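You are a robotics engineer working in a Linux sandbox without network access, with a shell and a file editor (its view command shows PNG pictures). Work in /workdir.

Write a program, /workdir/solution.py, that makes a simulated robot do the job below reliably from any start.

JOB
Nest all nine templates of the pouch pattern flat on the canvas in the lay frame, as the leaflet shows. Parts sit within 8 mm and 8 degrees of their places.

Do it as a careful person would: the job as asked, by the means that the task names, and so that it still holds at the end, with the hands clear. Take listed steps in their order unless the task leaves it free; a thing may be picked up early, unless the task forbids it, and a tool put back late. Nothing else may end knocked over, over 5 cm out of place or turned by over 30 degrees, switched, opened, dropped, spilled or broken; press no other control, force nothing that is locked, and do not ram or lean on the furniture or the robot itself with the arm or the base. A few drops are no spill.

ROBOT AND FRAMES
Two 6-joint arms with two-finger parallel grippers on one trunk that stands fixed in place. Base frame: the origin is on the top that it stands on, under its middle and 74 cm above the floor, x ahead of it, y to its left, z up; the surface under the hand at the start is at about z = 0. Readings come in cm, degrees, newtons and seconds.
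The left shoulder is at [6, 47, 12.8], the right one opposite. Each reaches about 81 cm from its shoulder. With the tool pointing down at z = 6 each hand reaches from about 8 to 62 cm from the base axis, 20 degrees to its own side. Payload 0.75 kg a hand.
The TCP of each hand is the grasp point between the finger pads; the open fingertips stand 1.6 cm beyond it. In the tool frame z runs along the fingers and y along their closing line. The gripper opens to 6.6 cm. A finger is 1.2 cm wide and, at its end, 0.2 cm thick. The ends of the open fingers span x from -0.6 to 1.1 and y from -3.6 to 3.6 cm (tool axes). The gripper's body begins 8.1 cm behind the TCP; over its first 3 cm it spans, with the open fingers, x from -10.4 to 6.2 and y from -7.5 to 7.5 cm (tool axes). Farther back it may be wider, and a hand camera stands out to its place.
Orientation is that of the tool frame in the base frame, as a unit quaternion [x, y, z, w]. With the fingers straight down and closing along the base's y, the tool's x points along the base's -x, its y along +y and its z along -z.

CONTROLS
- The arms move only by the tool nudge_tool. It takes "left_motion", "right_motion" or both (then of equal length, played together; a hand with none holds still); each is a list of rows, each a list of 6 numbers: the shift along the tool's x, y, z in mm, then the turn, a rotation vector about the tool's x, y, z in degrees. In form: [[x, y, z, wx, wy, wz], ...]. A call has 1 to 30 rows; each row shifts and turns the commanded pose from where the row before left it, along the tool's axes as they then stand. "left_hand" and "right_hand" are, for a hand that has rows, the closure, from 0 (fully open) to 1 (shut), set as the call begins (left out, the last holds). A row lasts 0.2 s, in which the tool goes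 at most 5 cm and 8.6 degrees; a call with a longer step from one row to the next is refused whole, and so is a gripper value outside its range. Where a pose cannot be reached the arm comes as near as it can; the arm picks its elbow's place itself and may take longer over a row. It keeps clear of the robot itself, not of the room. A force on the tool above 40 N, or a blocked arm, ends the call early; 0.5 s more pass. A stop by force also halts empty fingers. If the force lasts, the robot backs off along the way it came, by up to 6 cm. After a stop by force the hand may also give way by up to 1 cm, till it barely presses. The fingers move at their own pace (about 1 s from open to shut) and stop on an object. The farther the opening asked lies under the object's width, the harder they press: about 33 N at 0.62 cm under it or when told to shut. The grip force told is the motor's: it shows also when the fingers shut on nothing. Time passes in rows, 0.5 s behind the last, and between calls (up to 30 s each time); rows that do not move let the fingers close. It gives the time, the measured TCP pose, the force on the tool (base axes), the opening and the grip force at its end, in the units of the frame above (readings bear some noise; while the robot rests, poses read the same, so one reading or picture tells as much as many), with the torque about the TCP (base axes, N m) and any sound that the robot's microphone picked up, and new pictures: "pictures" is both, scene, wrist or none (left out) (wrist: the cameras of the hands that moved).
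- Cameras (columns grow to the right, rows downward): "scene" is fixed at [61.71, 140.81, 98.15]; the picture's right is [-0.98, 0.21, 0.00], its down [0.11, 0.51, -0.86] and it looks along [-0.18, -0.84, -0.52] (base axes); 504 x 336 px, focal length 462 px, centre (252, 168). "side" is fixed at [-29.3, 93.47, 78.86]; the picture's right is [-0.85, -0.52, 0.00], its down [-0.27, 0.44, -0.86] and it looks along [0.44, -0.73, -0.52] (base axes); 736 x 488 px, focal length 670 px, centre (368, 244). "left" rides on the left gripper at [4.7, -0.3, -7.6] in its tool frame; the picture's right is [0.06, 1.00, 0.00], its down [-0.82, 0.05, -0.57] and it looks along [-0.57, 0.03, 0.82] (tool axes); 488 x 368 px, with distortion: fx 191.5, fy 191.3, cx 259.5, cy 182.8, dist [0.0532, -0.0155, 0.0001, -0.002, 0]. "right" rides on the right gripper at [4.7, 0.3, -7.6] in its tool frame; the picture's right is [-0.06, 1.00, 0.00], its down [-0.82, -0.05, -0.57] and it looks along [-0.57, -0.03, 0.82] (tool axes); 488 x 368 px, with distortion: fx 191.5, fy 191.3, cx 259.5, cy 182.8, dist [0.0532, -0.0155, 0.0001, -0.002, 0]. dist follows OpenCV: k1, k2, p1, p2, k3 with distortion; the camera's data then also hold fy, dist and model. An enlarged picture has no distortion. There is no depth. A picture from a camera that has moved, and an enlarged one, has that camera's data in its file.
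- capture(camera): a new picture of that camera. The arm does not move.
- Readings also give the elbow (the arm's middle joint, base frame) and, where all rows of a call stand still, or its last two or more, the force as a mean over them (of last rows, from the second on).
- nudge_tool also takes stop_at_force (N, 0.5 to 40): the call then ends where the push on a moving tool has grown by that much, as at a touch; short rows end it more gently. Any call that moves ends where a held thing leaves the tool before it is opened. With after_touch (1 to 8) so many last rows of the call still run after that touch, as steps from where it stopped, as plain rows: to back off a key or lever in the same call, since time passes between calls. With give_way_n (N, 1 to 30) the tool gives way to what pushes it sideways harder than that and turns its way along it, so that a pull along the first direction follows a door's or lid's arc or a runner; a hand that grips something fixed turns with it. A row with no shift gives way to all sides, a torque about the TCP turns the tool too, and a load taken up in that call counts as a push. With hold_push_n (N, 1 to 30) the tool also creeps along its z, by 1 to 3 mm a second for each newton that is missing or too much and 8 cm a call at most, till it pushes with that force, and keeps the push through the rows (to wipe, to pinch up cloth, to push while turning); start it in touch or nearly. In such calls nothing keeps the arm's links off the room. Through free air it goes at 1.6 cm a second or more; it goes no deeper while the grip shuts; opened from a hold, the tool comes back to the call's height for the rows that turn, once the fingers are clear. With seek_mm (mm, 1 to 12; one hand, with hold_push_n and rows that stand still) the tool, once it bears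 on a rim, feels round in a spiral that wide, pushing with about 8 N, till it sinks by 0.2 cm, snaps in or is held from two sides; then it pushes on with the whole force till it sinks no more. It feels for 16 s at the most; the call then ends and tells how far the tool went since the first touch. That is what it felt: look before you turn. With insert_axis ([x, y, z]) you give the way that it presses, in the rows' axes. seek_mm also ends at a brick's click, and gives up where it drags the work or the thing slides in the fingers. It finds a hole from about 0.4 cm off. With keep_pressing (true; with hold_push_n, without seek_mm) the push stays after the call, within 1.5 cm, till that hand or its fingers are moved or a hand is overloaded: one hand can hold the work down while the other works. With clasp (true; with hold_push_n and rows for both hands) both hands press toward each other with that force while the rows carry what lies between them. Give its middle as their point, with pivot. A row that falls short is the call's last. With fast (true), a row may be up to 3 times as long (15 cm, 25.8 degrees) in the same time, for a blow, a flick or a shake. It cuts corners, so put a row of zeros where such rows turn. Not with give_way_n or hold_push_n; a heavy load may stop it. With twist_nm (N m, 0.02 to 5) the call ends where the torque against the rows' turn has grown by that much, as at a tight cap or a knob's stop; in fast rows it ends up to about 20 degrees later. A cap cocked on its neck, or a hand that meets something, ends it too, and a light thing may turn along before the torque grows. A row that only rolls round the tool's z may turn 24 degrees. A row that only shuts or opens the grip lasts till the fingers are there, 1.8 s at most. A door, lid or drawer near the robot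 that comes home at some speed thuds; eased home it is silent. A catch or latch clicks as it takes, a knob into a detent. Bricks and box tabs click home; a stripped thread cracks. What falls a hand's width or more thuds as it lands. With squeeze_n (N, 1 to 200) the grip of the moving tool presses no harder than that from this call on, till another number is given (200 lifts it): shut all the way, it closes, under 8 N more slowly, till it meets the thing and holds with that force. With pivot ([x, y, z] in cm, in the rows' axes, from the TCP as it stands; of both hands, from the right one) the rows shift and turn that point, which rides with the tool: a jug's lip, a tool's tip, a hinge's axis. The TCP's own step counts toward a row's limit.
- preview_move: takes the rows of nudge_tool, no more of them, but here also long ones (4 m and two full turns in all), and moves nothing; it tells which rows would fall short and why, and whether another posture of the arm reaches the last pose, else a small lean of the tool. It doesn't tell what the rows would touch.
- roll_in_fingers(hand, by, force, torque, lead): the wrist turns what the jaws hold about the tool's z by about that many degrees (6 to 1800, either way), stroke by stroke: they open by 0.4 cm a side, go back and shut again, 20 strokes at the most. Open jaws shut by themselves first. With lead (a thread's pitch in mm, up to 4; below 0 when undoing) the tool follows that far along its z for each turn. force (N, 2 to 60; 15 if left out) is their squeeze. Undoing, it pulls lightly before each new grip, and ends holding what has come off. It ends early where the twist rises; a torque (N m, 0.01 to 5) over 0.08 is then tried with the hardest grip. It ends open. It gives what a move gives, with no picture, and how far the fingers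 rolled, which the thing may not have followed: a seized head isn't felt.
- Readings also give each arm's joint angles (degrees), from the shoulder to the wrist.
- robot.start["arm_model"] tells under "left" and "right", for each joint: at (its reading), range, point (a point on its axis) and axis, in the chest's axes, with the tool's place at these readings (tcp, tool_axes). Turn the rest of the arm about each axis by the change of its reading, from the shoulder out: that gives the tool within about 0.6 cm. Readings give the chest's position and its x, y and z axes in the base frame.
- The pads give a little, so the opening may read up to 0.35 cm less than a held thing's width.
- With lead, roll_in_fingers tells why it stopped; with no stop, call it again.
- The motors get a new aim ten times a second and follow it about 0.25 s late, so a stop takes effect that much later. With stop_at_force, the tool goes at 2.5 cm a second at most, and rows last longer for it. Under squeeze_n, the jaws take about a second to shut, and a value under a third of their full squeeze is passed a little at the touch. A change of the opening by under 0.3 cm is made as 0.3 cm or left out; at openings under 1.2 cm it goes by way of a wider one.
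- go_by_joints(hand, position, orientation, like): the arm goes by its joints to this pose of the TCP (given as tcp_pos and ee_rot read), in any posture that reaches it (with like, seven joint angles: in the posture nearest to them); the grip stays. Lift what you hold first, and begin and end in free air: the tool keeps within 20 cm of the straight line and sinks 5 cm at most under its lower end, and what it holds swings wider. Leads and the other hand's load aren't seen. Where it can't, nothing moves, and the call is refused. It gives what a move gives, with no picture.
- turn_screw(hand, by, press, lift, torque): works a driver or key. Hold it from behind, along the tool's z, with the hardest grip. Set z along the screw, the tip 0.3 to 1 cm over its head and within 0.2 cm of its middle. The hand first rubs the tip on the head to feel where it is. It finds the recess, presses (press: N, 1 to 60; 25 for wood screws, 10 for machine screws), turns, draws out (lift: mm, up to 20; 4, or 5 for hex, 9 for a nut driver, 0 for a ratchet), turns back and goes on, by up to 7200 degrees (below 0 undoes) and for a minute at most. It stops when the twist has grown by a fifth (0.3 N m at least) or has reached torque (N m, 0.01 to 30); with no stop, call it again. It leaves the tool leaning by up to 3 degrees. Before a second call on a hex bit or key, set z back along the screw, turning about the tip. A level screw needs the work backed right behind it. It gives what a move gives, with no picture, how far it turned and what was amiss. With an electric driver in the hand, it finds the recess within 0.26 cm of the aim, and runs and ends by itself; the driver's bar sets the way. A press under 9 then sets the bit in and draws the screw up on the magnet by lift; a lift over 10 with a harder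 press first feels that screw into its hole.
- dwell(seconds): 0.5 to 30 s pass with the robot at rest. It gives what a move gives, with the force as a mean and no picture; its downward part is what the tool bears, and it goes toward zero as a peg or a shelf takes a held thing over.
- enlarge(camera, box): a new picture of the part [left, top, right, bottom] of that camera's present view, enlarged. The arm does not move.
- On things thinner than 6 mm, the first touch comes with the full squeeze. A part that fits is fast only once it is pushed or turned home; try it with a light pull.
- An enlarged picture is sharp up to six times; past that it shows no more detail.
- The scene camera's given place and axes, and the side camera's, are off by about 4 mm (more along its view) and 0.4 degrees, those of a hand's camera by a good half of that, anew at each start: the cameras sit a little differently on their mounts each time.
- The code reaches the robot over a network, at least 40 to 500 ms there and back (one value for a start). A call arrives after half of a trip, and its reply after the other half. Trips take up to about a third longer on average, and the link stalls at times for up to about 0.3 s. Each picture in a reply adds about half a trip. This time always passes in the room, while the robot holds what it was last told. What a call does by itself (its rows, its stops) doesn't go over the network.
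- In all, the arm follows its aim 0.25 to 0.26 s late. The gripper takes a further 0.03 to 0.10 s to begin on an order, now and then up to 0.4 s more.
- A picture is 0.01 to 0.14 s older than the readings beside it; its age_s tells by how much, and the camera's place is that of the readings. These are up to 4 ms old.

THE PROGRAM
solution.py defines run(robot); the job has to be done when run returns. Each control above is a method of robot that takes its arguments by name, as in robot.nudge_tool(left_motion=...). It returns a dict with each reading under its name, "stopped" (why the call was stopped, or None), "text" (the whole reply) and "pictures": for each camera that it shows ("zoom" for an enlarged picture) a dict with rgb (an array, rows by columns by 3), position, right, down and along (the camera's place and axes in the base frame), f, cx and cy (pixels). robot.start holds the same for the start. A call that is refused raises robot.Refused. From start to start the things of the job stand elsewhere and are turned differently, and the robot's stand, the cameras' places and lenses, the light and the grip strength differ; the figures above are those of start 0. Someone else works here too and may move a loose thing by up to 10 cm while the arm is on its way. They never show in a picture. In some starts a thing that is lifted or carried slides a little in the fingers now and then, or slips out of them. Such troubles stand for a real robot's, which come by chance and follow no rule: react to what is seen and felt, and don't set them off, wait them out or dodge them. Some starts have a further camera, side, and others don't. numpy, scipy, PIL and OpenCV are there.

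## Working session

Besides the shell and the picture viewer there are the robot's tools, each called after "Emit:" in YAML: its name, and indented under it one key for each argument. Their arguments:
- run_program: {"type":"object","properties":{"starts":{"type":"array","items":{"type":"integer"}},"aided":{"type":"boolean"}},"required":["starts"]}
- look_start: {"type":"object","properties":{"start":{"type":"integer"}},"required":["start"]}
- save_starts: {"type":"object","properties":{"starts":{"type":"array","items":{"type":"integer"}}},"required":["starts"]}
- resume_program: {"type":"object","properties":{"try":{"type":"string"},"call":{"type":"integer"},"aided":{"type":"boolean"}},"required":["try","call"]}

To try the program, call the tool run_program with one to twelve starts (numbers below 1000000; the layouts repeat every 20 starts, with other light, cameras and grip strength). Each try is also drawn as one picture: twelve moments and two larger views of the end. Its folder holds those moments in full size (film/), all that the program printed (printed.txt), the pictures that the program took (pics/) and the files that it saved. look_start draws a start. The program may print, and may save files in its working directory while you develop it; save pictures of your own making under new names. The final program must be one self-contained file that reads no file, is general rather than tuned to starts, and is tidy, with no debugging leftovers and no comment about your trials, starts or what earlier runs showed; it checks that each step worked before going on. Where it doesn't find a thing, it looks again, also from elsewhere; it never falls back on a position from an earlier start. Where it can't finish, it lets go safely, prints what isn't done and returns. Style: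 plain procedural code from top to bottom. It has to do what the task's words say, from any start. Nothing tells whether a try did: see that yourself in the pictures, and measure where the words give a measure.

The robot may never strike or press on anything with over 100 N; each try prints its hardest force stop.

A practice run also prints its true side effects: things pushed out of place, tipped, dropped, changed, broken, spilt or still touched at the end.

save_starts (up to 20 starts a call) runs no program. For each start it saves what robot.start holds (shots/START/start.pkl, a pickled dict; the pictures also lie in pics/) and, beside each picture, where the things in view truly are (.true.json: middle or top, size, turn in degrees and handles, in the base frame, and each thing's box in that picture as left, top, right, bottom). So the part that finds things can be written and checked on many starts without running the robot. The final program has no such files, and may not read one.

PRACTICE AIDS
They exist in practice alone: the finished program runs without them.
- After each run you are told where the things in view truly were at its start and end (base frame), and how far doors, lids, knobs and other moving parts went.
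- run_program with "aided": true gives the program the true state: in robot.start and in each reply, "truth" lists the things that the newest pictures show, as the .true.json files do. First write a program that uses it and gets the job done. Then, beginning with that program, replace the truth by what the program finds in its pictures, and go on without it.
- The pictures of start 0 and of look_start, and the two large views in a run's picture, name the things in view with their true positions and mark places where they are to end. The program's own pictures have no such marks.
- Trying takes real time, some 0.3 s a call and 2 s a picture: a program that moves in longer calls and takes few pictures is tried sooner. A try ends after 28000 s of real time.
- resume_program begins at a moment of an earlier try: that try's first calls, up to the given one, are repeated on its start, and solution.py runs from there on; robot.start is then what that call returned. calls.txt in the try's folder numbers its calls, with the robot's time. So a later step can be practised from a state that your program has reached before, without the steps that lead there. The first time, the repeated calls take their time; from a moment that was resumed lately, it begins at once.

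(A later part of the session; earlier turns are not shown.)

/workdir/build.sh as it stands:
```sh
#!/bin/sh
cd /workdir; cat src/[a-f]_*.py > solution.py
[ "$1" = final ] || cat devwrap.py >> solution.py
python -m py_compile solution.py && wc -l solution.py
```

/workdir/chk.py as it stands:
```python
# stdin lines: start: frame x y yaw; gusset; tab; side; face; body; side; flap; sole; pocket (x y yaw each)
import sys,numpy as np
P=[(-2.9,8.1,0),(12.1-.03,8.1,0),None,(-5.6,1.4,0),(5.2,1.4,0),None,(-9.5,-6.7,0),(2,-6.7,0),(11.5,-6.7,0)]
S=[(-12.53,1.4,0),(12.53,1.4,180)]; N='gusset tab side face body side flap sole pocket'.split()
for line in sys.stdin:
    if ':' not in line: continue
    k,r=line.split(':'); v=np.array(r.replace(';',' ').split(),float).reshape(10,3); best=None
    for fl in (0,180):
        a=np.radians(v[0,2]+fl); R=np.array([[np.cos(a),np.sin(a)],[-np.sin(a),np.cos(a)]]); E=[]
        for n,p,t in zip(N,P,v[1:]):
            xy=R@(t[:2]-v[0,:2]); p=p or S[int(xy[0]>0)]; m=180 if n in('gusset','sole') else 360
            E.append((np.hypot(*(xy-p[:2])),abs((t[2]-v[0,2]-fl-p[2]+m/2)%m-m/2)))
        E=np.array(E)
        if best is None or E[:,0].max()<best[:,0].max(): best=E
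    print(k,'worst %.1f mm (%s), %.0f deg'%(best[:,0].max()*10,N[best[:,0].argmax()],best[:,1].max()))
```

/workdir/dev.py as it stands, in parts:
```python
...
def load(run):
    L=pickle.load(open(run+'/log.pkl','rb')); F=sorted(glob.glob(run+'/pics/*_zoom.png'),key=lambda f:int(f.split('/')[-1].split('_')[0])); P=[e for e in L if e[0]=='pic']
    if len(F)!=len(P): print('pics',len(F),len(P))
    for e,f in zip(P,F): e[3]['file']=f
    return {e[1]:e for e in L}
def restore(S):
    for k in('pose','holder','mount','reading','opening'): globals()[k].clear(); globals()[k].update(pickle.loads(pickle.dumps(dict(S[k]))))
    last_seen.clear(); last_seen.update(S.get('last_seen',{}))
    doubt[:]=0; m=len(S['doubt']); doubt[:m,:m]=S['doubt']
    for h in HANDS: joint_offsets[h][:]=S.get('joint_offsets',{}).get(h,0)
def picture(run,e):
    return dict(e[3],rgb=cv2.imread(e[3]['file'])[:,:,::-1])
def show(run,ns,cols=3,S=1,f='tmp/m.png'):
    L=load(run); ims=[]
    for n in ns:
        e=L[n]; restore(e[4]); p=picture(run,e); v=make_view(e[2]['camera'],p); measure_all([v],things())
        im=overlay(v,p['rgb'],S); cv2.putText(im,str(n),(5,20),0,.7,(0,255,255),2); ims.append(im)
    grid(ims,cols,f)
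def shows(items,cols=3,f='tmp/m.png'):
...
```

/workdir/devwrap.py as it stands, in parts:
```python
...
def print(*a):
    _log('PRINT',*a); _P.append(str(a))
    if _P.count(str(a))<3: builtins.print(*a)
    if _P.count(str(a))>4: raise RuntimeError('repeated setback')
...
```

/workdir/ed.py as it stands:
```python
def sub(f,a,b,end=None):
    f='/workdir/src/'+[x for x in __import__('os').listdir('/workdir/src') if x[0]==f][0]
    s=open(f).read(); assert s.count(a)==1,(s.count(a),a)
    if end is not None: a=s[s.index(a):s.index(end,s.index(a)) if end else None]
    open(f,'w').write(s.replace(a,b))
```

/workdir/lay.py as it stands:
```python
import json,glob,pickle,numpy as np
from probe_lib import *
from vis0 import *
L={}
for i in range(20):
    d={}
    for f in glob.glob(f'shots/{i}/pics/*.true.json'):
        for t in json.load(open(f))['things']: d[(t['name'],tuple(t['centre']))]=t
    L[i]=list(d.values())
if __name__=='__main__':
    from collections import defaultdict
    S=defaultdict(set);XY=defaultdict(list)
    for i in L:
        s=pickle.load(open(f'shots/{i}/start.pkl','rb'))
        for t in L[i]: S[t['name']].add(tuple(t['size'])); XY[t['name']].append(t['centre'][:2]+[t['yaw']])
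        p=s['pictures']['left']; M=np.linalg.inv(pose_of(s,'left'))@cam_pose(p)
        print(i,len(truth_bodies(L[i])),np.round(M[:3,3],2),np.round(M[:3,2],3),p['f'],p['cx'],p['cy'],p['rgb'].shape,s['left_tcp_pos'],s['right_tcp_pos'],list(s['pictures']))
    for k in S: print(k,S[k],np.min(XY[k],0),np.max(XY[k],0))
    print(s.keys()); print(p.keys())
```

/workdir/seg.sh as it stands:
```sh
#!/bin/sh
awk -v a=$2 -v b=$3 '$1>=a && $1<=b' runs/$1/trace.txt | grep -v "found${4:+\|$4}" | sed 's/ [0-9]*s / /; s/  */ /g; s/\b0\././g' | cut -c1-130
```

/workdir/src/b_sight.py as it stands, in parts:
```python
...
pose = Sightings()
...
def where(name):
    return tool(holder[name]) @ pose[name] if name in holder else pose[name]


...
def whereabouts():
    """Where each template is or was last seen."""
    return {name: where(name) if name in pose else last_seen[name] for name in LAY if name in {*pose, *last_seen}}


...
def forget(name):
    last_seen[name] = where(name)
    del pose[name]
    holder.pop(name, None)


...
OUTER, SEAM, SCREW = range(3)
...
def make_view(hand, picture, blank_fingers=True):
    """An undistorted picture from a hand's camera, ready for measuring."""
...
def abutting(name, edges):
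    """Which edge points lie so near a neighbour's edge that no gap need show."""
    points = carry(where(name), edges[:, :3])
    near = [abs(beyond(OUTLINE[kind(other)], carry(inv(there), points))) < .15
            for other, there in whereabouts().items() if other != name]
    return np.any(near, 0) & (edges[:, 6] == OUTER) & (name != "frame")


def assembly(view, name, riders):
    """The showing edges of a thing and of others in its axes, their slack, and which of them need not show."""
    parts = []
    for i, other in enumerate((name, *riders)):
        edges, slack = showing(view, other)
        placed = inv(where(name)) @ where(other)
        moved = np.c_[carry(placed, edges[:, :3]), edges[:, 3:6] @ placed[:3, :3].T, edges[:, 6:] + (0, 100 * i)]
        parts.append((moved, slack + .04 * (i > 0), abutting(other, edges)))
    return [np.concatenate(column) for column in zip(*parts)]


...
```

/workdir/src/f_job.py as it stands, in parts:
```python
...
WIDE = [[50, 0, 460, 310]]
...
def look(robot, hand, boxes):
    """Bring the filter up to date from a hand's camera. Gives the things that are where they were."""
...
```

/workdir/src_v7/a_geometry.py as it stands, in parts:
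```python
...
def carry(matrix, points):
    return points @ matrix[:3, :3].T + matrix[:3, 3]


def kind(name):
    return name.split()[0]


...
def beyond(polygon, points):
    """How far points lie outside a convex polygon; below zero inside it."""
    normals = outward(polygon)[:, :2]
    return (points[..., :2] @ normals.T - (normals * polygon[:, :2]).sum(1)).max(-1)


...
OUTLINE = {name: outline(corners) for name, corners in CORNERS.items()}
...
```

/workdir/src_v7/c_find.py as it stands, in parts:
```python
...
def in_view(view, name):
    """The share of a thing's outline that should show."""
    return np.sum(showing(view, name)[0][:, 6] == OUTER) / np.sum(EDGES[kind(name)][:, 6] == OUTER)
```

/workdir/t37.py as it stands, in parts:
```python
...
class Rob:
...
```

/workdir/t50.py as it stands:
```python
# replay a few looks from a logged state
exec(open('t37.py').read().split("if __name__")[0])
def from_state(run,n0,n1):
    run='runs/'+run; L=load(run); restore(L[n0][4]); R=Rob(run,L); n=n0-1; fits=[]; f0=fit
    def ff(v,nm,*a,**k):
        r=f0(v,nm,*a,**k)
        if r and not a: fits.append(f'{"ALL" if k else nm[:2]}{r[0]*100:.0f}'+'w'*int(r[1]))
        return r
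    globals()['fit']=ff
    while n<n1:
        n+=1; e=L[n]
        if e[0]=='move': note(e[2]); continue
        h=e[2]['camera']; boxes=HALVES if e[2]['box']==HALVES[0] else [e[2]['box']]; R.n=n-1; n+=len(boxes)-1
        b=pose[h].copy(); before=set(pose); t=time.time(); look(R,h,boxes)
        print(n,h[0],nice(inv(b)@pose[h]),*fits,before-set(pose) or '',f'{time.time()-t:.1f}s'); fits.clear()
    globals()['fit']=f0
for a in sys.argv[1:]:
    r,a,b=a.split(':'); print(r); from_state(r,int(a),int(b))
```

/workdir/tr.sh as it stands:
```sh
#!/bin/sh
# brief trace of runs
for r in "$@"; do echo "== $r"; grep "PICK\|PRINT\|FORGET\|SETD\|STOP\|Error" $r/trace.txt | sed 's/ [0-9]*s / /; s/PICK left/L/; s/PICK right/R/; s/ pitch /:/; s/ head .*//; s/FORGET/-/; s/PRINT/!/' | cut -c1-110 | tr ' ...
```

Emit:
run_program:
  starts: [1000,1021,1042,1063,1085,1108,1130,1152,1173,1194,1216,1238]

```text
start 1000: the program ran to its end; ended at 589 s after 322 calls; force stops 0; side effects: none; picture: runs/019_start1000/film.png
truly, at the start (base frame, cm): lay frame middle [33.5, -0.1, 1.0], turned -8.0 degrees; gusset template middle [35.1, 37.3, 2.1], turned -3.0 degrees; tab template middle [24.8, -35.9, 2.1], turned -1.0 degrees; side template middle [38.4, -37.1, 2.1], turned -91.0 degrees; face panel template middle [44.3, 25.8, 2.1], turned 87.0 degrees; body panel template middle [46.3, -26.7, 2.1], turned -91.0 degrees; side template middle [24.8, -25.0, 2.1], turned -1.0 degrees; flap template middle [33.4, 26.4, 2.1], turned 87.0 degrees; sole panel template middle [35.2, -26.1, 2.1], turned -91.0 degrees; pocket template middle [22.5, 30.1, 2.1], turned -60.0 degrees; pouch fittings board middle [36.5, -30.0, 0.6], turned -91.0 degrees;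 pouch parts board middle [34.8, 29.8, 0.6], turned -93.0 degrees; pouch leaflet middle [66.0, 7.8, 13.3], turned -93.0 degrees
truly, at the end (base frame, cm): lay frame middle [33.5, -0.1, 1.0], turned -8.0 degrees; gusset template middle [35.2, -8.7, 2.6], turned 172.0 degrees; tab template middle [20.3, -6.6, 2.6], turned 171.0 degrees; side template middle [45.9, -3.5, 2.6], turned 172.0 degrees; face panel template middle [39.2, -2.6, 2.6], turned 172.0 degrees; body panel template middle [28.1, -1.1, 2.6], turned 172.0 degrees; side template middle [20.7, 0.1, 2.6], turned -9.0 degrees; flap template middle [43.9, 5.1, 2.6], turned 172.0 degrees; sole panel template middle [32.3, 6.9, 2.6], turned -8.0 degrees; pocket template middle [22.9, 8.2, 2.6], turned 172.0 degrees; pouch parts board middle [34.8, 29.8, 0.6], turned -93.0 degrees; pouch fittings board middle [36.5, -30.0, 0.6], turned -91.0 degrees
All nine templates lie in their places.

start 1021: the program ran to its end; ended at 661 s after 295 calls; force stops 0; side effects: none; picture: runs/019_start1021/film.png
truly, at the start (base frame, cm): lay frame middle [28.2, 4.4, 1.0], turned -169.0 degrees; gusset template middle [33.5, 50.2, 2.1], turned -8.0 degrees; tab template middle [24.7, -34.8, 2.1], turned 1.0 degrees; side template middle [38.4, -35.4, 2.1], turned -89.0 degrees; face panel template middle [41.6, 38.0, 2.1], turned 82.0 degrees; body panel template middle [45.8, -24.6, 2.1], turned -89.0 degrees; side template middle [24.9, -26.3, 2.1], turned 171.0 degrees; flap template middle [30.8, 39.5, 2.1], turned 82.0 degrees; sole panel template middle [34.7, -24.6, 2.1], turned -89.0 degrees; pocket template middle [20.7, 44.1, 2.1], turned -25.0 degrees; pouch fittings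 board middle [36.2, -28.3, 0.6], turned -89.0 degrees; pouch parts board middle [32.4, 42.8, 0.6], turned -98.0 degrees; pouch leaflet middle [62.2, 7.1, 13.3], turned -91.0 degrees
truly, at the end (base frame, cm): lay frame middle [28.2, 4.4, 1.0], turned -169.0 degrees; gusset template middle [32.8, -3.1, 2.6], turned 11.0 degrees; tab template middle [17.9, -6.0, 2.6], turned -169.0 degrees; side template middle [40.9, 5.3, 2.6], turned -168.0 degrees; face panel template middle [34.3, 4.0, 2.6], turned -169.0 degrees; body panel template middle [23.4, 1.7, 2.6], turned -169.0 degrees; side template middle [16.2, 0.3, 2.6], turned 12.0 degrees; flap template middle [36.1, 12.8, 2.6], turned -169.0 degrees; sole panel template middle [24.8, 10.5, 2.6], turned 12.0 degrees; pocket template middle [15.5, 8.6, 2.6], turned -169.0 degrees; pouch parts board middle [32.4, 42.8, 0.6], turned -98.0 degrees; pouch fittings board middle [36.2, -28.3, 0.6], turned -89.0 degrees
All nine templates lie in their places.

start 1042: the program ran to its end; ended at 725 s after 356 calls; force stops 0; side effects: none; picture: runs/019_start1042/film.png
truly, at the start (base frame, cm): lay frame middle [38.0, 7.7, 1.0], turned -91.0 degrees; gusset template middle [39.3, 49.9, 2.1], turned 1.0 degrees; tab template middle [23.8, -32.4, 2.1], turned -145.0 degrees; side template middle [35.3, -32.1, 2.1], turned -85.0 degrees; face panel template middle [49.1, 39.1, 2.1], turned 91.0 degrees; body panel template middle [42.1, -21.0, 2.1], turned -85.0 degrees; side template middle [21.4, -21.4, 2.1], turned 1.0 degrees; flap template middle [38.2, 38.9, 2.1], turned 91.0 degrees; sole panel template middle [31.0, -21.5, 2.1], turned -85.0 degrees; pocket template middle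 [27.9, 41.8, 2.1], turned 174.0 degrees; pouch fittings board middle [32.7, -25.2, 0.6], turned -85.0 degrees; pouch leaflet middle [61.3, 4.3, 13.3], turned -90.0 degrees; pouch parts board middle [39.4, 42.4, 0.6], turned -89.0 degrees
truly, at the end (base frame, cm): lay frame middle [38.0, 7.8, 1.0], turned -91.0 degrees; gusset template middle [46.3, 10.7, 2.6], turned -91.0 degrees; tab template middle [46.1, -4.5, 2.6], turned -91.0 degrees; side template middle [39.9, 20.2, 2.6], turned -91.0 degrees; face panel template middle [39.8, 13.5, 2.6], turned -91.0 degrees; body panel template middle [39.6, 2.6, 2.6], turned -91.0 degrees; side template middle [39.4, -4.9, 2.6], turned 89.0 degrees; flap template middle [31.6, 17.3, 2.6], turned -91.0 degrees; sole panel template middle [31.3, 5.8, 2.6], turned 89.0 degrees; pocket template middle [31.1, -3.8, 2.6], turned -91.0 degrees; pouch parts board middle [39.4, 42.4, 0.6], turned -89.0 degrees; pouch fittings board middle [32.7, -25.2, 0.6], turned -85.0 degrees
the side 1 has moved
All nine templates lie in their places.

start 1063: the program ran to its end; ended at 654 s after 347 calls; force stops 0; side effects: none; picture: runs/019_start1063/film.png
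truly, at the start (base frame, cm): lay frame middle [28.3, 9.4, 1.0], turned 165.0 degrees; gusset template middle [33.8, 50.0, 2.1], turned -6.0 degrees; tab template middle [28.3, -36.7, 2.1], turned 4.0 degrees; side template middle [41.9, -36.6, 2.1], turned -86.0 degrees; face panel template middle [42.3, 38.1, 2.1], turned 84.0 degrees; body panel template middle [48.8, -25.5, 2.1], turned -86.0 degrees; side template middle [27.3, -25.8, 2.1], turned 4.0 degrees; flap template middle [31.5, 39.2, 2.1], turned 84.0 degrees; sole panel template middle [37.7, -26.0, 2.1], turned -86.0 degrees; pocket template middle [21.3, 37.2, 2.1], turned -55.0 degrees; pouch fittings board middle [39.4, -29.7, 0.6], turned -86.0 degrees; pouch leaflet middle [61.4, 10.7, 13.3], turned -90.0 degrees; pouch parts board middle [33.0, 42.5, 0.6], turned -96.0 degrees
truly, at the end (base frame, cm): lay frame middle [28.3, 9.4, 1.0], turned 165.0 degrees; gusset template middle [29.0, 0.6, 2.6], turned -15.0 degrees; tab template middle [14.4, 4.6, 2.6], turned 165.0 degrees; side template middle [15.7, 11.2, 2.6], turned -15.0 degrees; face panel template middle [33.4, 6.3, 2.6], turned 165.0 degrees; body panel template middle [22.8, 9.3, 2.6], turned 165.0 degrees; side template middle [40.1, 4.7, 2.6], turned 165.0 degrees; flap template middle [39.0, 13.4, 2.6], turned 165.0 degrees; sole panel template middle [28.0, 16.4, 2.6], turned -15.0 degrees; pocket template middle [18.8, 18.9, 2.6], turned 165.0 degrees; pouch parts board middle [33.0, 42.5, 0.6], turned -96.0 degrees; pouch fittings board middle [39.4, -29.7, 0.6], turned -86.0 degrees
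All nine templates lie in their places.

start 1085: the program ran to its end; ended at 629 s after 293 calls; force stops 0; side effects: none; picture: runs/019_start1085/film.png
truly, at the start (base frame, cm): lay frame middle [34.3, 3.2, 1.0], turned 170.0 degrees; gusset template middle [33.2, 41.0, 2.1], turned 12.0 degrees; tab template middle [26.1, -40.2, 2.1], turned 16.0 degrees; side template middle [39.4, -37.4, 2.1], turned -74.0 degrees; face panel template middle [44.9, 32.2, 2.1], turned 102.0 degrees; body panel template middle [43.9, -25.1, 2.1], turned -74.0 degrees; side template middle [22.9, -29.8, 2.1], turned 16.0 degrees; flap template middle [34.2, 30.0, 2.1], turned 102.0 degrees; sole panel template middle [33.2, -27.8, 2.1], turned -74.0 degrees; pocket template middle [24.6, 28.1, 2.1], turned 12.0 degrees; pouch fittings board middle [35.6, -31.1, 0.6], turned -74.0 degrees; pouch leaflet middle [66.5, -3.6, 13.3], turned -93.0 degrees; pouch parts board middle [34.7, 33.7, 0.6], turned -78.0 degrees
truly, at the end (base frame, cm): lay frame middle [34.3, 3.2, 1.0], turned 170.0 degrees; gusset template middle [35.7, -5.4, 2.6], turned 170.0 degrees; tab template middle [20.9, -2.8, 2.6], turned 171.0 degrees; side template middle [46.5, -0.5, 2.6], turned 170.0 degrees; face panel template middle [39.8, 0.6, 2.6], turned 170.0 degrees; body panel template middle [29.0, 2.5, 2.6], turned 170.0 degrees; side template middle [21.6, 3.8, 2.6], turned -10.0 degrees; flap template middle [44.8, 8.2, 2.6], turned 170.0 degrees; sole panel template middle [33.3, 10.1, 2.6], turned -10.0 degrees; pocket template middle [24.1, 11.7, 2.6], turned 170.0 degrees; pouch parts board middle [34.7, 33.7, 0.6], turned -78.0 degrees; pouch fittings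 board middle [35.6, -31.1, 0.6], turned -74.0 degrees
All nine templates lie in their places.

start 1108: the program ran to its end; ended at 748 s after 334 calls; force stops 0; side effects: none; picture: runs/019_start1108/film.png
truly, at the start (base frame, cm): lay frame middle [39.7, -5.5, 1.0], turned -86.0 degrees; gusset template middle [32.1, 37.2, 2.1], turned 4.0 degrees; tab template middle [31.0, -45.3, 2.1], turned 109.0 degrees; side template middle [48.1, -46.1, 2.1], turned 77.0 degrees; face panel template middle [42.5, 27.0, 2.1], turned 94.0 degrees; body panel template middle [48.0, -35.3, 2.1], turned -93.0 degrees; side template middle [26.6, -33.0, 2.1], turned -3.0 degrees; flap template middle [31.7, 26.2, 2.1], turned 94.0 degrees; sole panel template middle [36.9, -34.4, 2.1], turned -93.0 degrees; pocket template middle [21.9, 25.5, 2.1], turned 4.0 degrees; pouch parts board middle [32.6, 29.8, 0.6], turned -86.0 degrees; pouch fittings board middle [38.2, -38.3, 0.6], turned -93.0 degrees
truly, at the end (base frame, cm): lay frame middle [39.7, -5.5, 1.0], turned -86.0 degrees; gusset template middle [47.8, -2.0, 2.6], turned -86.0 degrees; tab template middle [48.8, -17.1, 2.6], turned -86.0 degrees; side template middle [40.5, 7.2, 2.6], turned -86.0 degrees; face panel template middle [41.1, 0.4, 2.6], turned -86.0 degrees; body panel template middle [41.6, -10.6, 2.6], turned -86.0 degrees; side template middle [42.1, -18.1, 2.6], turned 94.0 degrees; flap template middle [32.4, 3.5, 2.6], turned -86.0 degrees; sole panel template middle [33.2, -8.1, 2.6], turned 94.0 degrees; pocket template middle [34.0, -17.5, 2.6], turned -86.0 degrees; pouch fittings board middle [38.2, -38.3, 0.6], turned -93.0 degrees; pouch parts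 board middle [32.6, 29.8, 0.6], turned -86.0 degrees
All nine templates lie in their places.

start 1130: the program ran to its end; ended at 798 s after 354 calls; force stops 0; side effects: none; picture: runs/019_start1130/film.png
truly, at the start (base frame, cm): lay frame middle [42.3, 1.7, 1.0], turned -95.0 degrees; gusset template middle [36.4, 45.3, 2.1], turned -7.0 degrees; tab template middle [26.6, -38.4, 2.1], turned -138.0 degrees; side template middle [38.7, -37.0, 2.1], turned -86.0 degrees; face panel template middle [44.8, 33.3, 2.1], turned 83.0 degrees; body panel template middle [45.5, -25.8, 2.1], turned -86.0 degrees; side template middle [24.0, -26.3, 2.1], turned 4.0 degrees; flap template middle [33.9, 34.6, 2.1], turned 83.0 degrees; sole panel template middle [34.5, -26.4, 2.1], turned -86.0 degrees; pocket template middle [23.5, 32.3, 2.1], turned 166.0 degrees; pouch fittings board middle [36.1, -30.0, 0.6], turned -86.0 degrees; pouch parts board middle [35.5, 37.9, 0.6], turned -97.0 degrees
truly, at the end (base frame, cm): lay frame middle [42.3, 1.7, 1.0], turned -95.0 degrees; gusset template middle [50.8, 4.0, 2.6], turned 85.0 degrees; tab template middle [49.4, -11.1, 2.6], turned -96.0 degrees; side template middle [44.9, 14.1, 2.6], turned -95.0 degrees; face panel template middle [44.4, 7.3, 2.6], turned -95.0 degrees; body panel template middle [43.4, -3.7, 2.6], turned -95.0 degrees; side template middle [42.7, -11.1, 2.6], turned 85.0 degrees; flap template middle [36.4, 11.6, 2.6], turned -95.0 degrees; sole panel template middle [35.4, 0.1, 2.6], turned 85.0 degrees; pocket template middle [34.6, -9.2, 2.6], turned -95.0 degrees; pouch parts board middle [35.5, 37.9, 0.6], turned -97.0 degrees; pouch fittings board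 middle [36.1, -30.0, 0.6], turned -86.0 degrees
All nine templates lie in their places.

start 1152: the program ran to its end; ended at 728 s after 367 calls; force stops 0; side effects: none; picture: runs/019_start1152/film.png
truly, at the start (base frame, cm): lay frame middle [29.2, 7.0, 1.0], turned 111.0 degrees; gusset template middle [33.6, 50.3, 2.1], turned -9.0 degrees; tab template middle [21.0, -36.2, 2.1], turned -179.0 degrees; side template middle [33.5, -35.9, 2.1], turned -86.0 degrees; face panel template middle [41.4, 37.9, 2.1], turned 81.0 degrees; body panel template middle [40.4, -24.7, 2.1], turned -86.0 degrees; side template middle [18.9, -25.1, 2.1], turned 4.0 degrees; flap template middle [30.7, 39.6, 2.1], turned 81.0 degrees; sole panel template middle [29.3, -25.3, 2.1], turned -86.0 degrees; pocket template middle [20.5, 43.9, 2.1], turned -90.0 degrees; pouch fittings board middle [31.0, -29.0, 0.6], turned -86.0 degrees; pouch leaflet middle [61.1, 3.6, 13.3], turned -88.0 degrees; pouch parts board middle [32.4, 42.9, 0.6], turned -99.0 degrees
truly, at the end (base frame, cm): lay frame middle [29.2, 6.9, 1.0], turned 111.0 degrees; gusset template middle [35.8, 12.8, 2.6], turned 111.0 degrees; tab template middle [41.2, -1.4, 2.6], turned -69.0 degrees; side template middle [26.1, 19.3, 2.6], turned -69.0 degrees; face panel template middle [28.6, 13.0, 2.6], turned -69.0 degrees; body panel template middle [32.5, 2.7, 2.6], turned -69.0 degrees; side template middle [35.2, -4.2, 2.6], turned 111.0 degrees; flap template middle [19.5, 13.2, 2.6], turned -69.0 degrees; sole panel template middle [23.6, 2.5, 2.6], turned 112.0 degrees; pocket template middle [27.2, -6.4, 2.6], turned -69.0 degrees; pouch parts board middle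 [32.4, 42.9, 0.6], turned -99.0 degrees; pouch fittings board middle [31.0, -29.0, 0.6], turned -86.0 degrees
All nine templates lie in their places.

start 1173: the program ran to its end; ended at 820 s after 347 calls; force stops 0; side effects: none; picture: runs/019_start1173/film.png
truly, at the start (base frame, cm): lay frame middle [35.5, 1.9, 1.0], turned 38.0 degrees; gusset template middle [34.4, 44.4, 2.1], turned -1.0 degrees; tab template middle [31.6, -39.2, 2.1], turned -7.0 degrees; side template middle [44.9, -41.9, 2.1], turned -97.0 degrees; face panel template middle [43.8, 33.2, 2.1], turned 89.0 degrees; body panel template middle [53.9, -32.4, 2.1], turned -97.0 degrees; side template middle [32.8, -28.4, 2.1], turned -7.0 degrees; flap template middle [32.9, 33.5, 2.1], turned 89.0 degrees; sole panel template middle [43.0, -30.6, 2.1], turned -97.0 degrees; pocket template middle [23.1, 33.7, 2.1], turned -1.0 degrees; pouch fittings board middle [43.9, -34.6, 0.6], turned -97.0 degrees; pouch leaflet middle [67.7, 5.1, 13.3], turned -90.0 degrees; pouch parts board middle [34.2, 37.0, 0.6], turned -91.0 degrees
truly, at the end (base frame, cm): lay frame middle [35.5, 1.9, 1.0], turned 38.0 degrees; gusset template middle [43.0, -2.8, 2.6], turned -142.0 degrees; tab template middle [31.1, -12.0, 2.6], turned -143.0 degrees; side template middle [26.5, -7.2, 2.6], turned 38.0 degrees; face panel template middle [41.1, 4.2, 2.6], turned -142.0 degrees; body panel template middle [32.5, -2.6, 2.6], turned -142.0 degrees; side template middle [46.5, 8.4, 2.6], turned -142.0 degrees; flap template middle [38.9, 12.9, 2.6], turned -142.0 degrees; sole panel template middle [29.7, 5.7, 2.6], turned 38.0 degrees; pocket template middle [22.3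, 0.0, 2.6], turned -142.0 degrees; pouch parts board middle [34.2, 37.0, 0.6], turned -91.0 degrees; pouch fittings board middle [43.9, -34.6, 0.6], turned -97.0 degrees
All nine templates lie in their places.

start 1194: the program ran to its end; ended at 866 s after 398 calls; force stops 0; side effects: none; picture: runs/019_start1194/film.png
truly, at the start (base frame, cm): lay frame middle [32.3, -2.2, 1.0], turned -174.0 degrees; gusset template middle [32.7, 38.5, 2.1], turned 15.0 degrees; tab template middle [26.2, -40.2, 2.1], turned 2.0 degrees; side template middle [39.8, -40.6, 2.1], turned -88.0 degrees; face panel template middle [44.9, 30.3, 2.1], turned 105.0 degrees; body panel template middle [47.1, -29.7, 2.1], turned -88.0 degrees; side template middle [25.6, -29.3, 2.1], turned 2.0 degrees; flap template middle [34.3, 27.5, 2.1], turned 105.0 degrees; sole panel template middle [36.0, -29.8, 2.1], turned -88.0 degrees; pocket template middle [24.8, 25.0, 2.1], turned 15.0 degrees; pouch fittings board middle [37.5, -33.5, 0.6], turned -88.0 degrees; pouch parts board middle [34.6, 31.2, 0.6], turned -75.0 degrees; pouch leaflet middle [65.3, -4.2, 13.3], turned -90.0 degrees
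truly, at the end (base frame, cm): lay frame middle [32.3, -2.2, 1.0], turned -174.0 degrees; gusset template middle [36.1, -10.1, 2.6], turned 6.0 degrees; tab template middle [21.2, -11.8, 2.6], turned -174.0 degrees; side template middle [19.9, -5.2, 2.6], turned 7.0 degrees; face panel template middle [38.0, -3.2, 2.6], turned -174.0 degrees; body panel template middle [27.2, -4.5, 2.6], turned -174.0 degrees; side template middle [44.9, -2.4, 2.6], turned -173.0 degrees; flap template middle [40.9, 5.4, 2.6], turned -174.0 degrees; sole panel template middle [29.4, 4.2, 2.6], turned -174.0 degrees; pocket template middle [20.1, 3.1, 2.6], turned -173.0 degrees; pouch fittings board middle [37.5, -33.5, 0.6], turned -88.0 degrees; pouch parts board middle [34.6, 31.2, 0.6], turned -75.0 degrees
the frame is not where it was
All nine templates lie in their places.

start 1216: the program ran to its end; ended at 636 s after 326 calls; force stops 0; side effects: none; picture: runs/019_start1216/film.png
truly, at the start (base frame, cm): lay frame middle [28.5, 6.8, 1.0], turned 150.0 degrees; gusset template middle [37.9, 50.7, 2.1], turned 4.0 degrees; tab template middle [20.7, -35.6, 2.1], turned 71.0 degrees; side template middle [35.6, -35.6, 2.1], turned -84.0 degrees; face panel template middle [48.4, 40.5, 2.1], turned 94.0 degrees; body panel template middle [42.1, -24.2, 2.1], turned -84.0 degrees; side template middle [20.6, -25.4, 2.1], turned 6.0 degrees; flap template middle [37.5, 39.7, 2.1], turned 94.0 degrees; sole panel template middle [31.0, -25.1, 2.1], turned -84.0 degrees; pocket template middle [26.5, 36.8, 2.1], turned -48.0 degrees; pouch leaflet middle [60.6, 8.4, 13.3], turned -90.0 degrees; pouch fittings board middle [32.8, -28.8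, 0.6], turned -84.0 degrees; pouch parts board middle [38.4, 43.3, 0.6], turned -86.0 degrees
truly, at the end (base frame, cm): lay frame middle [28.5, 6.8, 1.0], turned 150.0 degrees; gusset template middle [26.9, -1.8, 2.6], turned 150.0 degrees; tab template middle [14.0, 5.8, 2.6], turned 149.0 degrees; side template middle [38.6, -1.0, 2.6], turned 150.0 degrees; face panel template middle [32.7, 2.5, 2.6], turned 150.0 degrees; body panel template middle [23.3, 8.1, 2.6], turned 150.0 degrees; side template middle [16.9, 11.8, 2.6], turned -30.0 degrees; flap template middle [40.0, 7.8, 2.6], turned 150.0 degrees; sole panel template middle [30.1, 13.6, 2.6], turned -30.0 degrees; pocket template middle [21.8, 18.5, 2.6], turned 149.0 degrees; pouch parts board middle [38.4, 43.3, 0.6], turned -86.0 degrees; pouch fittings board middle [32.8, -28.8, 0.6], turned -84.0 degrees
the side 2 has moved
All nine templates lie in their places.

start 1238: the program ran to its end; ended at 669 s after 331 calls; force stops 0; side effects: none; picture: runs/019_start1238/film.png
truly, at the start (base frame, cm): lay frame middle [33.8, 3.6, 1.0], turned -147.0 degrees; gusset template middle [35.0, 44.5, 2.1], turned -5.0 degrees; tab template middle [28.0, -39.3, 2.1], turned -60.0 degrees; side template middle [40.3, -38.4, 2.1], turned -81.0 degrees; face panel template middle [43.7, 32.7, 2.1], turned 85.0 degrees; body panel template middle [46.3, -26.7, 2.1], turned -81.0 degrees; side template middle [24.9, -28.8, 2.1], turned 9.0 degrees; flap template middle [32.9, 33.7, 2.1], turned 85.0 degrees; sole panel template middle [35.3, -28.1, 2.1], turned -81.0 degrees; pocket template middle [23.1, 31.4, 2.1], turned -33.0 degrees; pouch fittings board middle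 [37.2, -31.7, 0.6], turned -81.0 degrees; pouch leaflet middle [67.8, 3.5, 13.3], turned -90.0 degrees; pouch parts board middle [34.4, 37.1, 0.6], turned -95.0 degrees
truly, at the end (base frame, cm): lay frame middle [33.8, 3.6, 1.0], turned -147.0 degrees; gusset template middle [40.8, -1.7, 2.6], turned -147.0 degrees; tab template middle [28.2, -9.8, 2.6], turned -147.0 degrees; side template middle [45.2, 9.2, 2.6], turned -147.0 degrees; face panel template middle [39.5, 5.4, 2.6], turned -147.0 degrees; body panel template middle [30.3, -0.7, 2.6], turned -147.0 degrees; side template middle [24.1, -4.6, 2.6], turned 33.0 degrees; flap template middle [38.0, 14.4, 2.6], turned -147.0 degrees; sole panel template middle [28.4, 8.0, 2.6], turned -147.0 degrees; pocket template middle [20.4, 2.9, 2.6], turned -147.0 degrees; pouch parts board middle [34.4, 37.1, 0.6], turned -95.0 degrees; pouch fittings board middle [37.2, -31.7, 0.6], turned -81.0 degrees
All nine templates lie in their places.
```

```bash
cd /workdir; python chk.py <<'E'
1000: 33.5 -0.1 -8;35.2 -8.7 172;20.3 -6.6 171;45.9 -3.5 172;39.2 -2.6 172;28.1 -1.1 172;20.7 0.1 -9;43.9 5.1 172;32.3 6.9 -8;22.9 8.2 172
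1021: 28.2 4.4 -169;32.8 -3.1 11;17.9 -6.0 -169;40.9 5.3 -168;34.3 4.0 -169;23.4 1.7 -169;16.2 0.3 12;36.1 12.8 -169;24.8 10.5 12;15.5 8.6 -169
1042: 38.0 7.8 -91;46.3 10.7 -91;46.1 -4.5 -91;39.9 20.2 -91;39.8 13.5 -91;39.6 2.6 -91;39.4 -4.9 89;31.6 17.3 -91;31.3 5.8 89;31.1 -3.8 -91
1063: 28.3 9.4 165;29.0 0.6 -15;14.4 4.6 165;15.7 11.2 -15;33.4 6.3 165;22.8 9.3 165;40.1 4.7 165;39.0 13.4 165;28.0 16.4 -15;18.8 18.9 165
1085: 34.3 3.2 170;35.7 -5.4 170;20.9 -2.8 171;46.5 -0.5 170;39.8 0.6 170;29.0 2.5 170;21.6 3.8 -10;44.8 8.2 170;33.3 10.1 -10;24.1 11.7 170
1108: 39.7 -5.5 -86;47.8 -2.0 -86;48.8 -17.1 -86;40.5 7.2 -86;41.1 0.4 -86;41.6 -10.6 -86;42.1 -18.1 94;32.4 3.5 -86;33.2 -8.1 94;34.0 -17.5 -86
1130: 42.3 1.7 -95;50.8 4.0 85;49.4 -11.1 -96;44.9 14.1 -95;44.4 7.3 -95;43.4 -3.7 -95;42.7 -11.1 85;36.4 11.6 -95;35.4 0.1 85;34.6 -9.2 -95
1152: 29.2 6.9 111;35.8 12.8 111;41.2 -1.4 -69;26.1 19.3 -69;28.6 13.0 -69;32.5 2.7 -69;35.2 -4.2 111;19.5 13.2 -69;23.6 2.5 112;27.2 -6.4 -69
1173: 35.5 1.9 38;43.0 -2.8 -142;31.1 -12.0 -143;26.5 -7.2 38;41.1 4.2 -142;32.5 -2.6 -142;46.5 8.4 -142;38.9 12.9 -142;29.7 5.7 38;22.3 0.0 -142
1194: 32.3 -2.2 -174;36.1 -10.1 6;21.2 -11.8 -174;19.9 -5.2 7;38.0 -3.2 -174;27.2 -4.5 -174;44.9 -2.4 -173;40.9 5.4 -174;29.4 4.2 -174;20.1 3.1 -173
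1216: 28.5 6.8 150;26.9 -1.8 150;14.0 5.8 149;38.6 -1.0 150;32.7 2.5 150;23.3 8.1 150;16.9 11.8 -30;40.0 7.8 150;30.1 13.6 -30;21.8 18.5 149
1238: 33.8 3.6 -147;40.8 -1.7 -147;28.2 -9.8 -147;45.2 9.2 -147;39.5 5.4 -147;30.3 -0.7 -147;24.1 -4.6 33;38.0 14.4 -147;28.4 8.0 -147;20.4 2.9 -147
E
./tr.sh runs/019_* | sed 's/:-\?[0-9]*;/;/g; s/All nine.*//'
```

```text
1000 worst 4.8 mm (face), 1 deg
1021 worst 3.5 mm (face), 1 deg
1042 worst 3.3 mm (face), 0 deg
1063 worst 3.0 mm (face), 0 deg
1085 worst 3.4 mm (face), 1 deg
1108 worst 4.5 mm (face), 0 deg
1130 worst 2.6 mm (face), 1 deg
1152 worst 3.8 mm (face), 1 deg
1173 worst 3.3 mm (face), 1 deg
1194 worst 3.7 mm (body), 1 deg
1216 worst 3.3 mm (side), 1 deg
1238 worst 3.1 mm (body), 0 deg
== runs/019_start1000
15 L gusset;45 R tab;73 R side 1;102 L face;136 R side 2;165 R body;195 L pocket;226 R sole;269 L flap;322 ! 
== runs/019_start1021
15 L gusset;44 R tab;76 R side 1;103 L face;135 R side 2;163 R body;196 L pocket;228 R sole;261 L flap;295 ! 
== runs/019_start1042
15 L gusset;42 R tab;74 R side 1;78 - side 1;78 ! the side 1 has moved;78 R side 1;107 L side 1;147 L face;178 R side 2;205 R body;235 L pocket;274 R sole;324 L flap;356 ! 
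== runs/019_start1063
15 L gusset;43 R tab;77 R side 1;123 L face;155 R side 2;193 R body;228 L pocket;260 R sole;306 L flap;347 ! 
== runs/019_start1085
15 L gusset;42 R tab;70 R side 1;101 L face;131 R side 2;159 R body;189 L pocket;218 R sole;251 L flap;293 ! 
== runs/019_start1108
15 L gusset;40 R tab;73 R side 1;97 L side 1;123 L face;153 R side 2;180 R body;209 L pocket;236 R pocket;266 R sole;298 L flap;334 ! 
== runs/019_start1130
16 L gusset;48 R tab;79 R side 1;108 L side 1;138 L face;177 R side 2;203 R body;236 L pocket;270 R sole;309 L flap;354 ! 
== runs/019_start1152
17 L gusset;48 R tab;79 R side 1;108 L side 1;137 L face;168 R side 2;196 R body;226 L pocket;296 R sole;329 L flap;367 ! 
== runs/019_start1173
12 L gusset;42 R tab;78 R side 1;111 L side 1;145 L face;178 R side 2;206 R body;241 L pocket;272 R sole;307 L flap;347 ! 
== runs/019_start1194
11 L gusset;38 R gusset;85 R tab;117 L face;146 L face;183 R side 1;215 R side 2;247 R body;280 L pocket;310 R sole;313 - frame;320 ! the frame is not where it was;323 R sole;358 L flap;398 ! 
== runs/019_start1216
15 L gusset;51 R tab;95 R side 1;121 L face;154 R side 2;160 - side 2;160 ! the side 2 has moved;160 R side 2;186 R body;220 L pocket;252 R sole;290 L flap;326 ! 
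== runs/019_start1238
15 L gusset;48 R tab;81 R side 1;107 L side 1;135 L face;167 R side 2;192 R body;221 L pocket;255 R sole;288 L flap;331 ! 
```

```bash
cd /workdir && ./seg.sh 019_start1194 308 323 settle; echo; ./seg.sh 019_start1152 226 296 "settle\|look"; python - <<'E'
exec(open('dev.py').read())
shows([('019_start1194',313)],2)
E
```

```text
308 search [22.65 2.11 15. ]
310 look l d [ .06 -.11 -.11 -.53 -.27 -.09] ALL98w fr99 bo100 gu100 si2100 po100 ta100 fa93 si1100
310 LAID pocket [-.07 -.01 -.01 -.04 -. .37]
310 PICK right sole pitch -8 head 20
313 FORGET frame
313 look r d [-.03 .06 .13 .23 -.19 .02] ALL80w ALL81w so100 fr62 gu100 bo100 fa100 ta100 fr62 fr74w fr72w fr74w fr74w
317 look r d [-.04 . -.02 .04 .07 .04] so100
320 look r d [ .02 .01 -.02 -.02 -.01 -.04] so100
320 PRINT the frame is not where it was
320 search [32.44 -2.24 22. ]
323 look r d [ .21 -.02 -.14 -.33 .1 -.06] gu100w bo100 fa100 si2100 ta100 si1100 po100
323 PICK right sole pitch -8 head 20

226 LAID body [ . -.05 -.02 -.13 -.05 -.17]
226 PICK left pocket pitch -15 head 110
236 held 1.63
236 LOWER pocket 
245 bring z1.00 off .09 [-.05 -.02 -.06 .39 -.39 .2 ] gap .17 h .91 .99
249 bring z0.12 off .14 [ .04 .04 .15 .26 -.41 .12] gap .23 h .24 .31
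249 SLIDE pocket
255 bring z0.06 off .16 [ .04 .06 .15 .71 -.18 .14] gap .06 h .17 .26
261 bring z0.06 off .18 [ .07 .01 .18 .61 -.32 .04] gap .03 h .20 .29
267 bring z0.06 off .21 [ .04 -.01 .24 .62 -.27 .04] gap .05 h .27 .35
273 bring z0.06 off .24 [ .06 .03 .27 .64 -.27 .09] gap .04 h .30 .38
273 LOWER pocket 
282 bring z1.00 off .15 [-.01 .04 .12 .91 -.47 .14] gap .23 h 1.07 1.20
285 bring z0.12 off .12 [ .01 -.04 .11 .74 -.27 -.01] gap .15 h .19 .29
285 SLIDE pocket
291 bring z0.06 off .13 [ .02 .02 .14 .54 -.12 .02] gap .08 h .17 .24
293 search [27.45 -3.4 15. ]
296 LAID pocket [ .01 -.03 . -.08 -.02 -.23]
296 PICK right sole pitch 0 head 10
```

View /workdir/tmp/m.png

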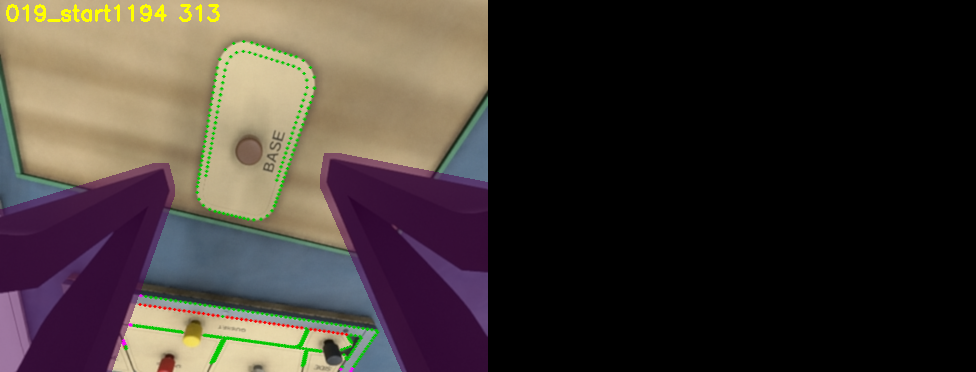

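```bash
cd /workdir && cat > t54.py <<'E'
# forget the frame in the last post-release looks and see whether it is found again
exec(open('t37.py').read().split("if __name__")[0])
import re
def one(run):
    L=load(run); R=Rob(run,L); out=[]
    for l in [l for l in open(run+'/trace.txt') if 'LAID' in l][-4:]:
        n=int(l.split()[0]); e=L[n]; restore(e[4]); h=e[2]['camera']; R.n=n-1; look(R,h,WIDE)
        ref=pose['frame']; forget('frame'); R.n=n-1; look(R,h,WIDE)
        out.append(f"{norm((inv(ref)@pose['frame'])[:3,3]):.2f}" if 'frame' in pose else 'NONE')
    return ' '.join(out)
import multiprocessing as mp
with mp.Pool(2) as p: print(' | '.join(p.map(one,sorted(glob.glob('runs/019_*')),1)))
E
python t54.py; cat > e56.py <<'E'
exec(open('ed.py').read())
sub('b','''    """Which edge points lie so near a neighbour's edge that no gap need show."""''','''    """Which edge points lie so near a template's edge that no gap need show; a rail hides more of it."""
    points, width = carry(where(name), edges[:, :3]), .35 if name == "frame" else .15
    near = [abs(beyond(OUTLINE[kind(other)], carry(inv(there), points))) < width
            for other, there in whereabouts().items() if other != name]
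    return np.any(near, 0) & (edges[:, 6] == OUTER)


''','def assembly')
E
python e56.py; python t54.py; python t50.py 019_start1194:313:313 017_start15:629:635 017_start15:634:635 018_start9:114:117
```

```text
0.02 NONE NONE 0.05 | 0.02 NONE NONE 0.03 | NONE NONE NONE 0.04 | 0.01 0.03 NONE NONE | 0.02 0.02 NONE 0.04 | 0.05 0.03 0.02 0.05 | 0.02 NONE NONE 0.04 | 0.02 NONE 0.02 0.04 | 0.02 NONE NONE NONE | 0.02 0.02 NONE 0.03 | 0.02 NONE NONE NONE | 0.02 0.02 NONE NONE
0.02 NONE NONE 0.05 | 0.02 NONE NONE 0.03 | NONE NONE NONE 0.04 | 0.01 0.03 NONE NONE | 0.02 0.02 NONE 0.04 | 0.05 0.03 0.02 0.05 | 0.02 NONE NONE 0.04 | 0.02 NONE 0.02 0.04 | 0.02 NONE NONE NONE | 0.02 0.02 NONE 0.03 | 0.02 NONE NONE NONE | 0.02 0.02 NONE NONE
019_start1194
313 r [-0.04  0.06  0.12  0.23 -0.17  0.02] ALL98w so100 fr100 gu100 bo100 fa100 ta100  0.2s
017_start15
629 l [ 0.04 -1.35 -0.05  0.39  0.32 -2.07] fl73 fl73 ALL96w fr100 fl73 si100 po100 gu98 fa100 so100 bo100 si100 fl73  0.5s
635 l [-0.04  0.01  0.05  0.06 -0.22  0.08] fl85 fl100 fl86 fl100 ALL100w si100 fa99 fl100 fl85 gu100 fr94 fl85  0.3s
017_start15
635 l [-0.09 -0.73 -0.06 -0.81 -0.11 -0.04] fl85 fl100 fl86 fl100 ALL19w ALL85w ALL96w si100 fa100 fl100 fl85 fr53 gu100 fl85 fr100  0.4s
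018_start9
114 r [-0.15  0.1   0.03 -0.07  0.02  0.05] si96 ALL99w fr99w si96 gu0 gu0  0.2s
117 r [-0. -0.  0. -0. -0. -0.] si100 si100 ALL66w fr65w si100 si100 fr64w  0.3s
```

```bash
cd /workdir && cat > t55.py <<'E'
exec(open('t37.py').read().split("if __name__")[0])
def one(run):
    L=load(run); R=Rob(run,L); out=[]
    for l in [l for l in open(run+'/trace.txt') if 'LAID' in l][-4:]:
        n=int(l.split()[0]); e=L[n]; restore(e[4]); h=e[2]['camera']; R.n=n-1; look(R,h,WIDE)
        iv=in_view(make_view(h,picture(run,e)),'frame'); forget('frame'); R.n=n-1; look(R,h,WIDE)
        out.append((round(float(iv),2),'frame' in pose))
    return out
import multiprocessing as mp
with mp.Pool(2) as p: O=sum(p.map(one,sorted(glob.glob('runs/019_*')),1),[])
print('found',sorted(a for a,b in O if b)); print('not',sorted(a for a,b in O if not b))
E
python t55.py
```

```text
found [0.59, 0.59, 0.62, 0.63, 0.63, 0.64, 0.64, 0.65, 0.67, 0.67, 0.67, 0.68, 0.68, 0.69, 0.69, 0.7, 0.7, 0.71, 0.71, 0.72, 0.74, 0.75, 0.75, 0.77, 0.78, 0.79]
not [0.35, 0.39, 0.4, 0.41, 0.43, 0.44, 0.44, 0.44, 0.45, 0.46, 0.46, 0.46, 0.47, 0.5, 0.52, 0.54, 0.55, 0.57, 0.57, 0.58, 0.58, 0.59]
```

```bash
cd /workdir && ./build.sh final && cp solution.py final_v8.py && rm -rf src_v8 && cp -r src src_v8; grep -n "open(\|pickle\|truth\|import \|print(" solution.py; awk 'length>120' solution.py | wc -l; grep -n "^ *#" solution.py | cut -c1-130 | grep -v -- "-----"; sed -n '/^def inspect/,$p' solution.py
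```

```text
1494 solution.py
6:import cv2
7:import numpy as np
8:from numpy.linalg import inv, norm
9:from scipy.spatial.transform import Rotation
919:def footprint(name, matrix):
931:            and (abs(footprint(other, in_frame(other))[:, :2]) < FRAME_OUTER).all(1).any()]
938:    polygon = footprint(name, matrix)
940:    return np.column_stack([rails] + [gap(polygon, footprint(*other), shifts) for other in others.items()])
954:              and gap(footprint(name, pose[name]), footprint(other, there), STILL)[0] < -.5]
961:        shifts, polygon = square(.3, .025), footprint(name, place_of(name))
965:            room = gap(polygon, footprint(other, place_of(other)), shifts)
1060:    others, spots = [footprint(other, there) for other, there in whereabouts().items() if other != name], []
1064:            if min(gap(footprint(name, spot), other, STILL)[0] for other in others) > (.3 if owner == name else .7):
1480:            print(setback)
1482:            print(refusal)
1492:            print(setback)
1494:    print("Not done: " + ", ".join(undone) if undone else "All nine templates lie in their places.")
0
15:# Corners of each outline as x, y, corner radius.
26:# The leaflet's lay: x, y and turn in the frame, and the step that adds the part.
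185:# One filter holds every pose with their joint covariance. A hand's entry is
186:# the correction of its reading, which changes with the posture by the offsets
187:# of its joints. A held template's entry is relative to its tool.
245:        # The fingertips stay within some millimetres of where they are read.
407:    # A screw's head may be darker than its rail or shine brighter.
454:        # Further unknowns: how far bright areas bleed over their edges, and how far each side lies off.
478:        # Where a template's flank shows too narrow to tell apart, the edge lies between its top and foot.
535:        # Seams may be too faint to show, so the outline alone can do; but fits compete with all their points.
726:# Gripper corners and fingertips in the tool frame.
901:# Tool poses that take a knob's head between the fingertips, relative to its template.
1106:# Points on the table to search round: the boards and the frame, then the rest.
def inspect(robot):
    """Look at each template that has not been seen clearly since a hand last let go; failing that, seek it anew."""
    for height in (16, 20):
        for name in LAY:
            if name not in confirmed:
                search(robot, *pose[name][:2, 3], height)
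    for name in set(LAY) & set(pose) - confirmed:
        forget(name)


def empty_hands(robot):
    """Put what a hand still holds on a spare spot that it can reach, or else where it took it."""
    for name, hand in list(holder.items()):
        options = [(cost + strain(hand, np.array([spot @ inv(pose[name])]))[0] + chance.uniform(0, 2), spot)
                   for cost, spot in (*spare_spots(name), (12, taken_from[hand]))]
        set_down(robot, hand, name, min(options, key=lambda option: option[0])[1])


def run(robot):
    for hand in HANDS:
        believe(hand, np.eye(4), spread(.5, .5, 2.5, 3))
        loosen(hand + " arm", np.diag(np.square(np.array([1, .7, 1, 2, 2, 0]) * DEG)))
        mount[hand] = nominal_mount(hand)
    note(robot.start)
    for hand in HANDS:
        jump(robot, hand, parking(hand), reading[hand])
    for _ in range(45):
        try:
            empty_hands(robot)
            survey(robot)
            if unknown() and not perched():
                break
            if not moves:
                choose_frame_end()
            if all(map(in_place, LAY)):
                inspect(robot)
                if all(map(in_place, LAY)):
                    break
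            else:
                move_next(robot)
        except Setback as setback:
            print(setback)
        except robot.Refused as refusal:
            print(refusal)
            for hand in HANDS:
                jump(robot, hand, reading[hand])
    for _ in range(3):
        try:
            empty_hands(robot)
            for hand in HANDS:
                travel(robot, hand, parking(hand), 0)
            break
        except Setback as setback:
            print(setback)
    undone = [name for name in LAY if not in_place(name)]
    print("Not done: " + ", ".join(undone) if undone else "All nine templates lie in their places.")
```

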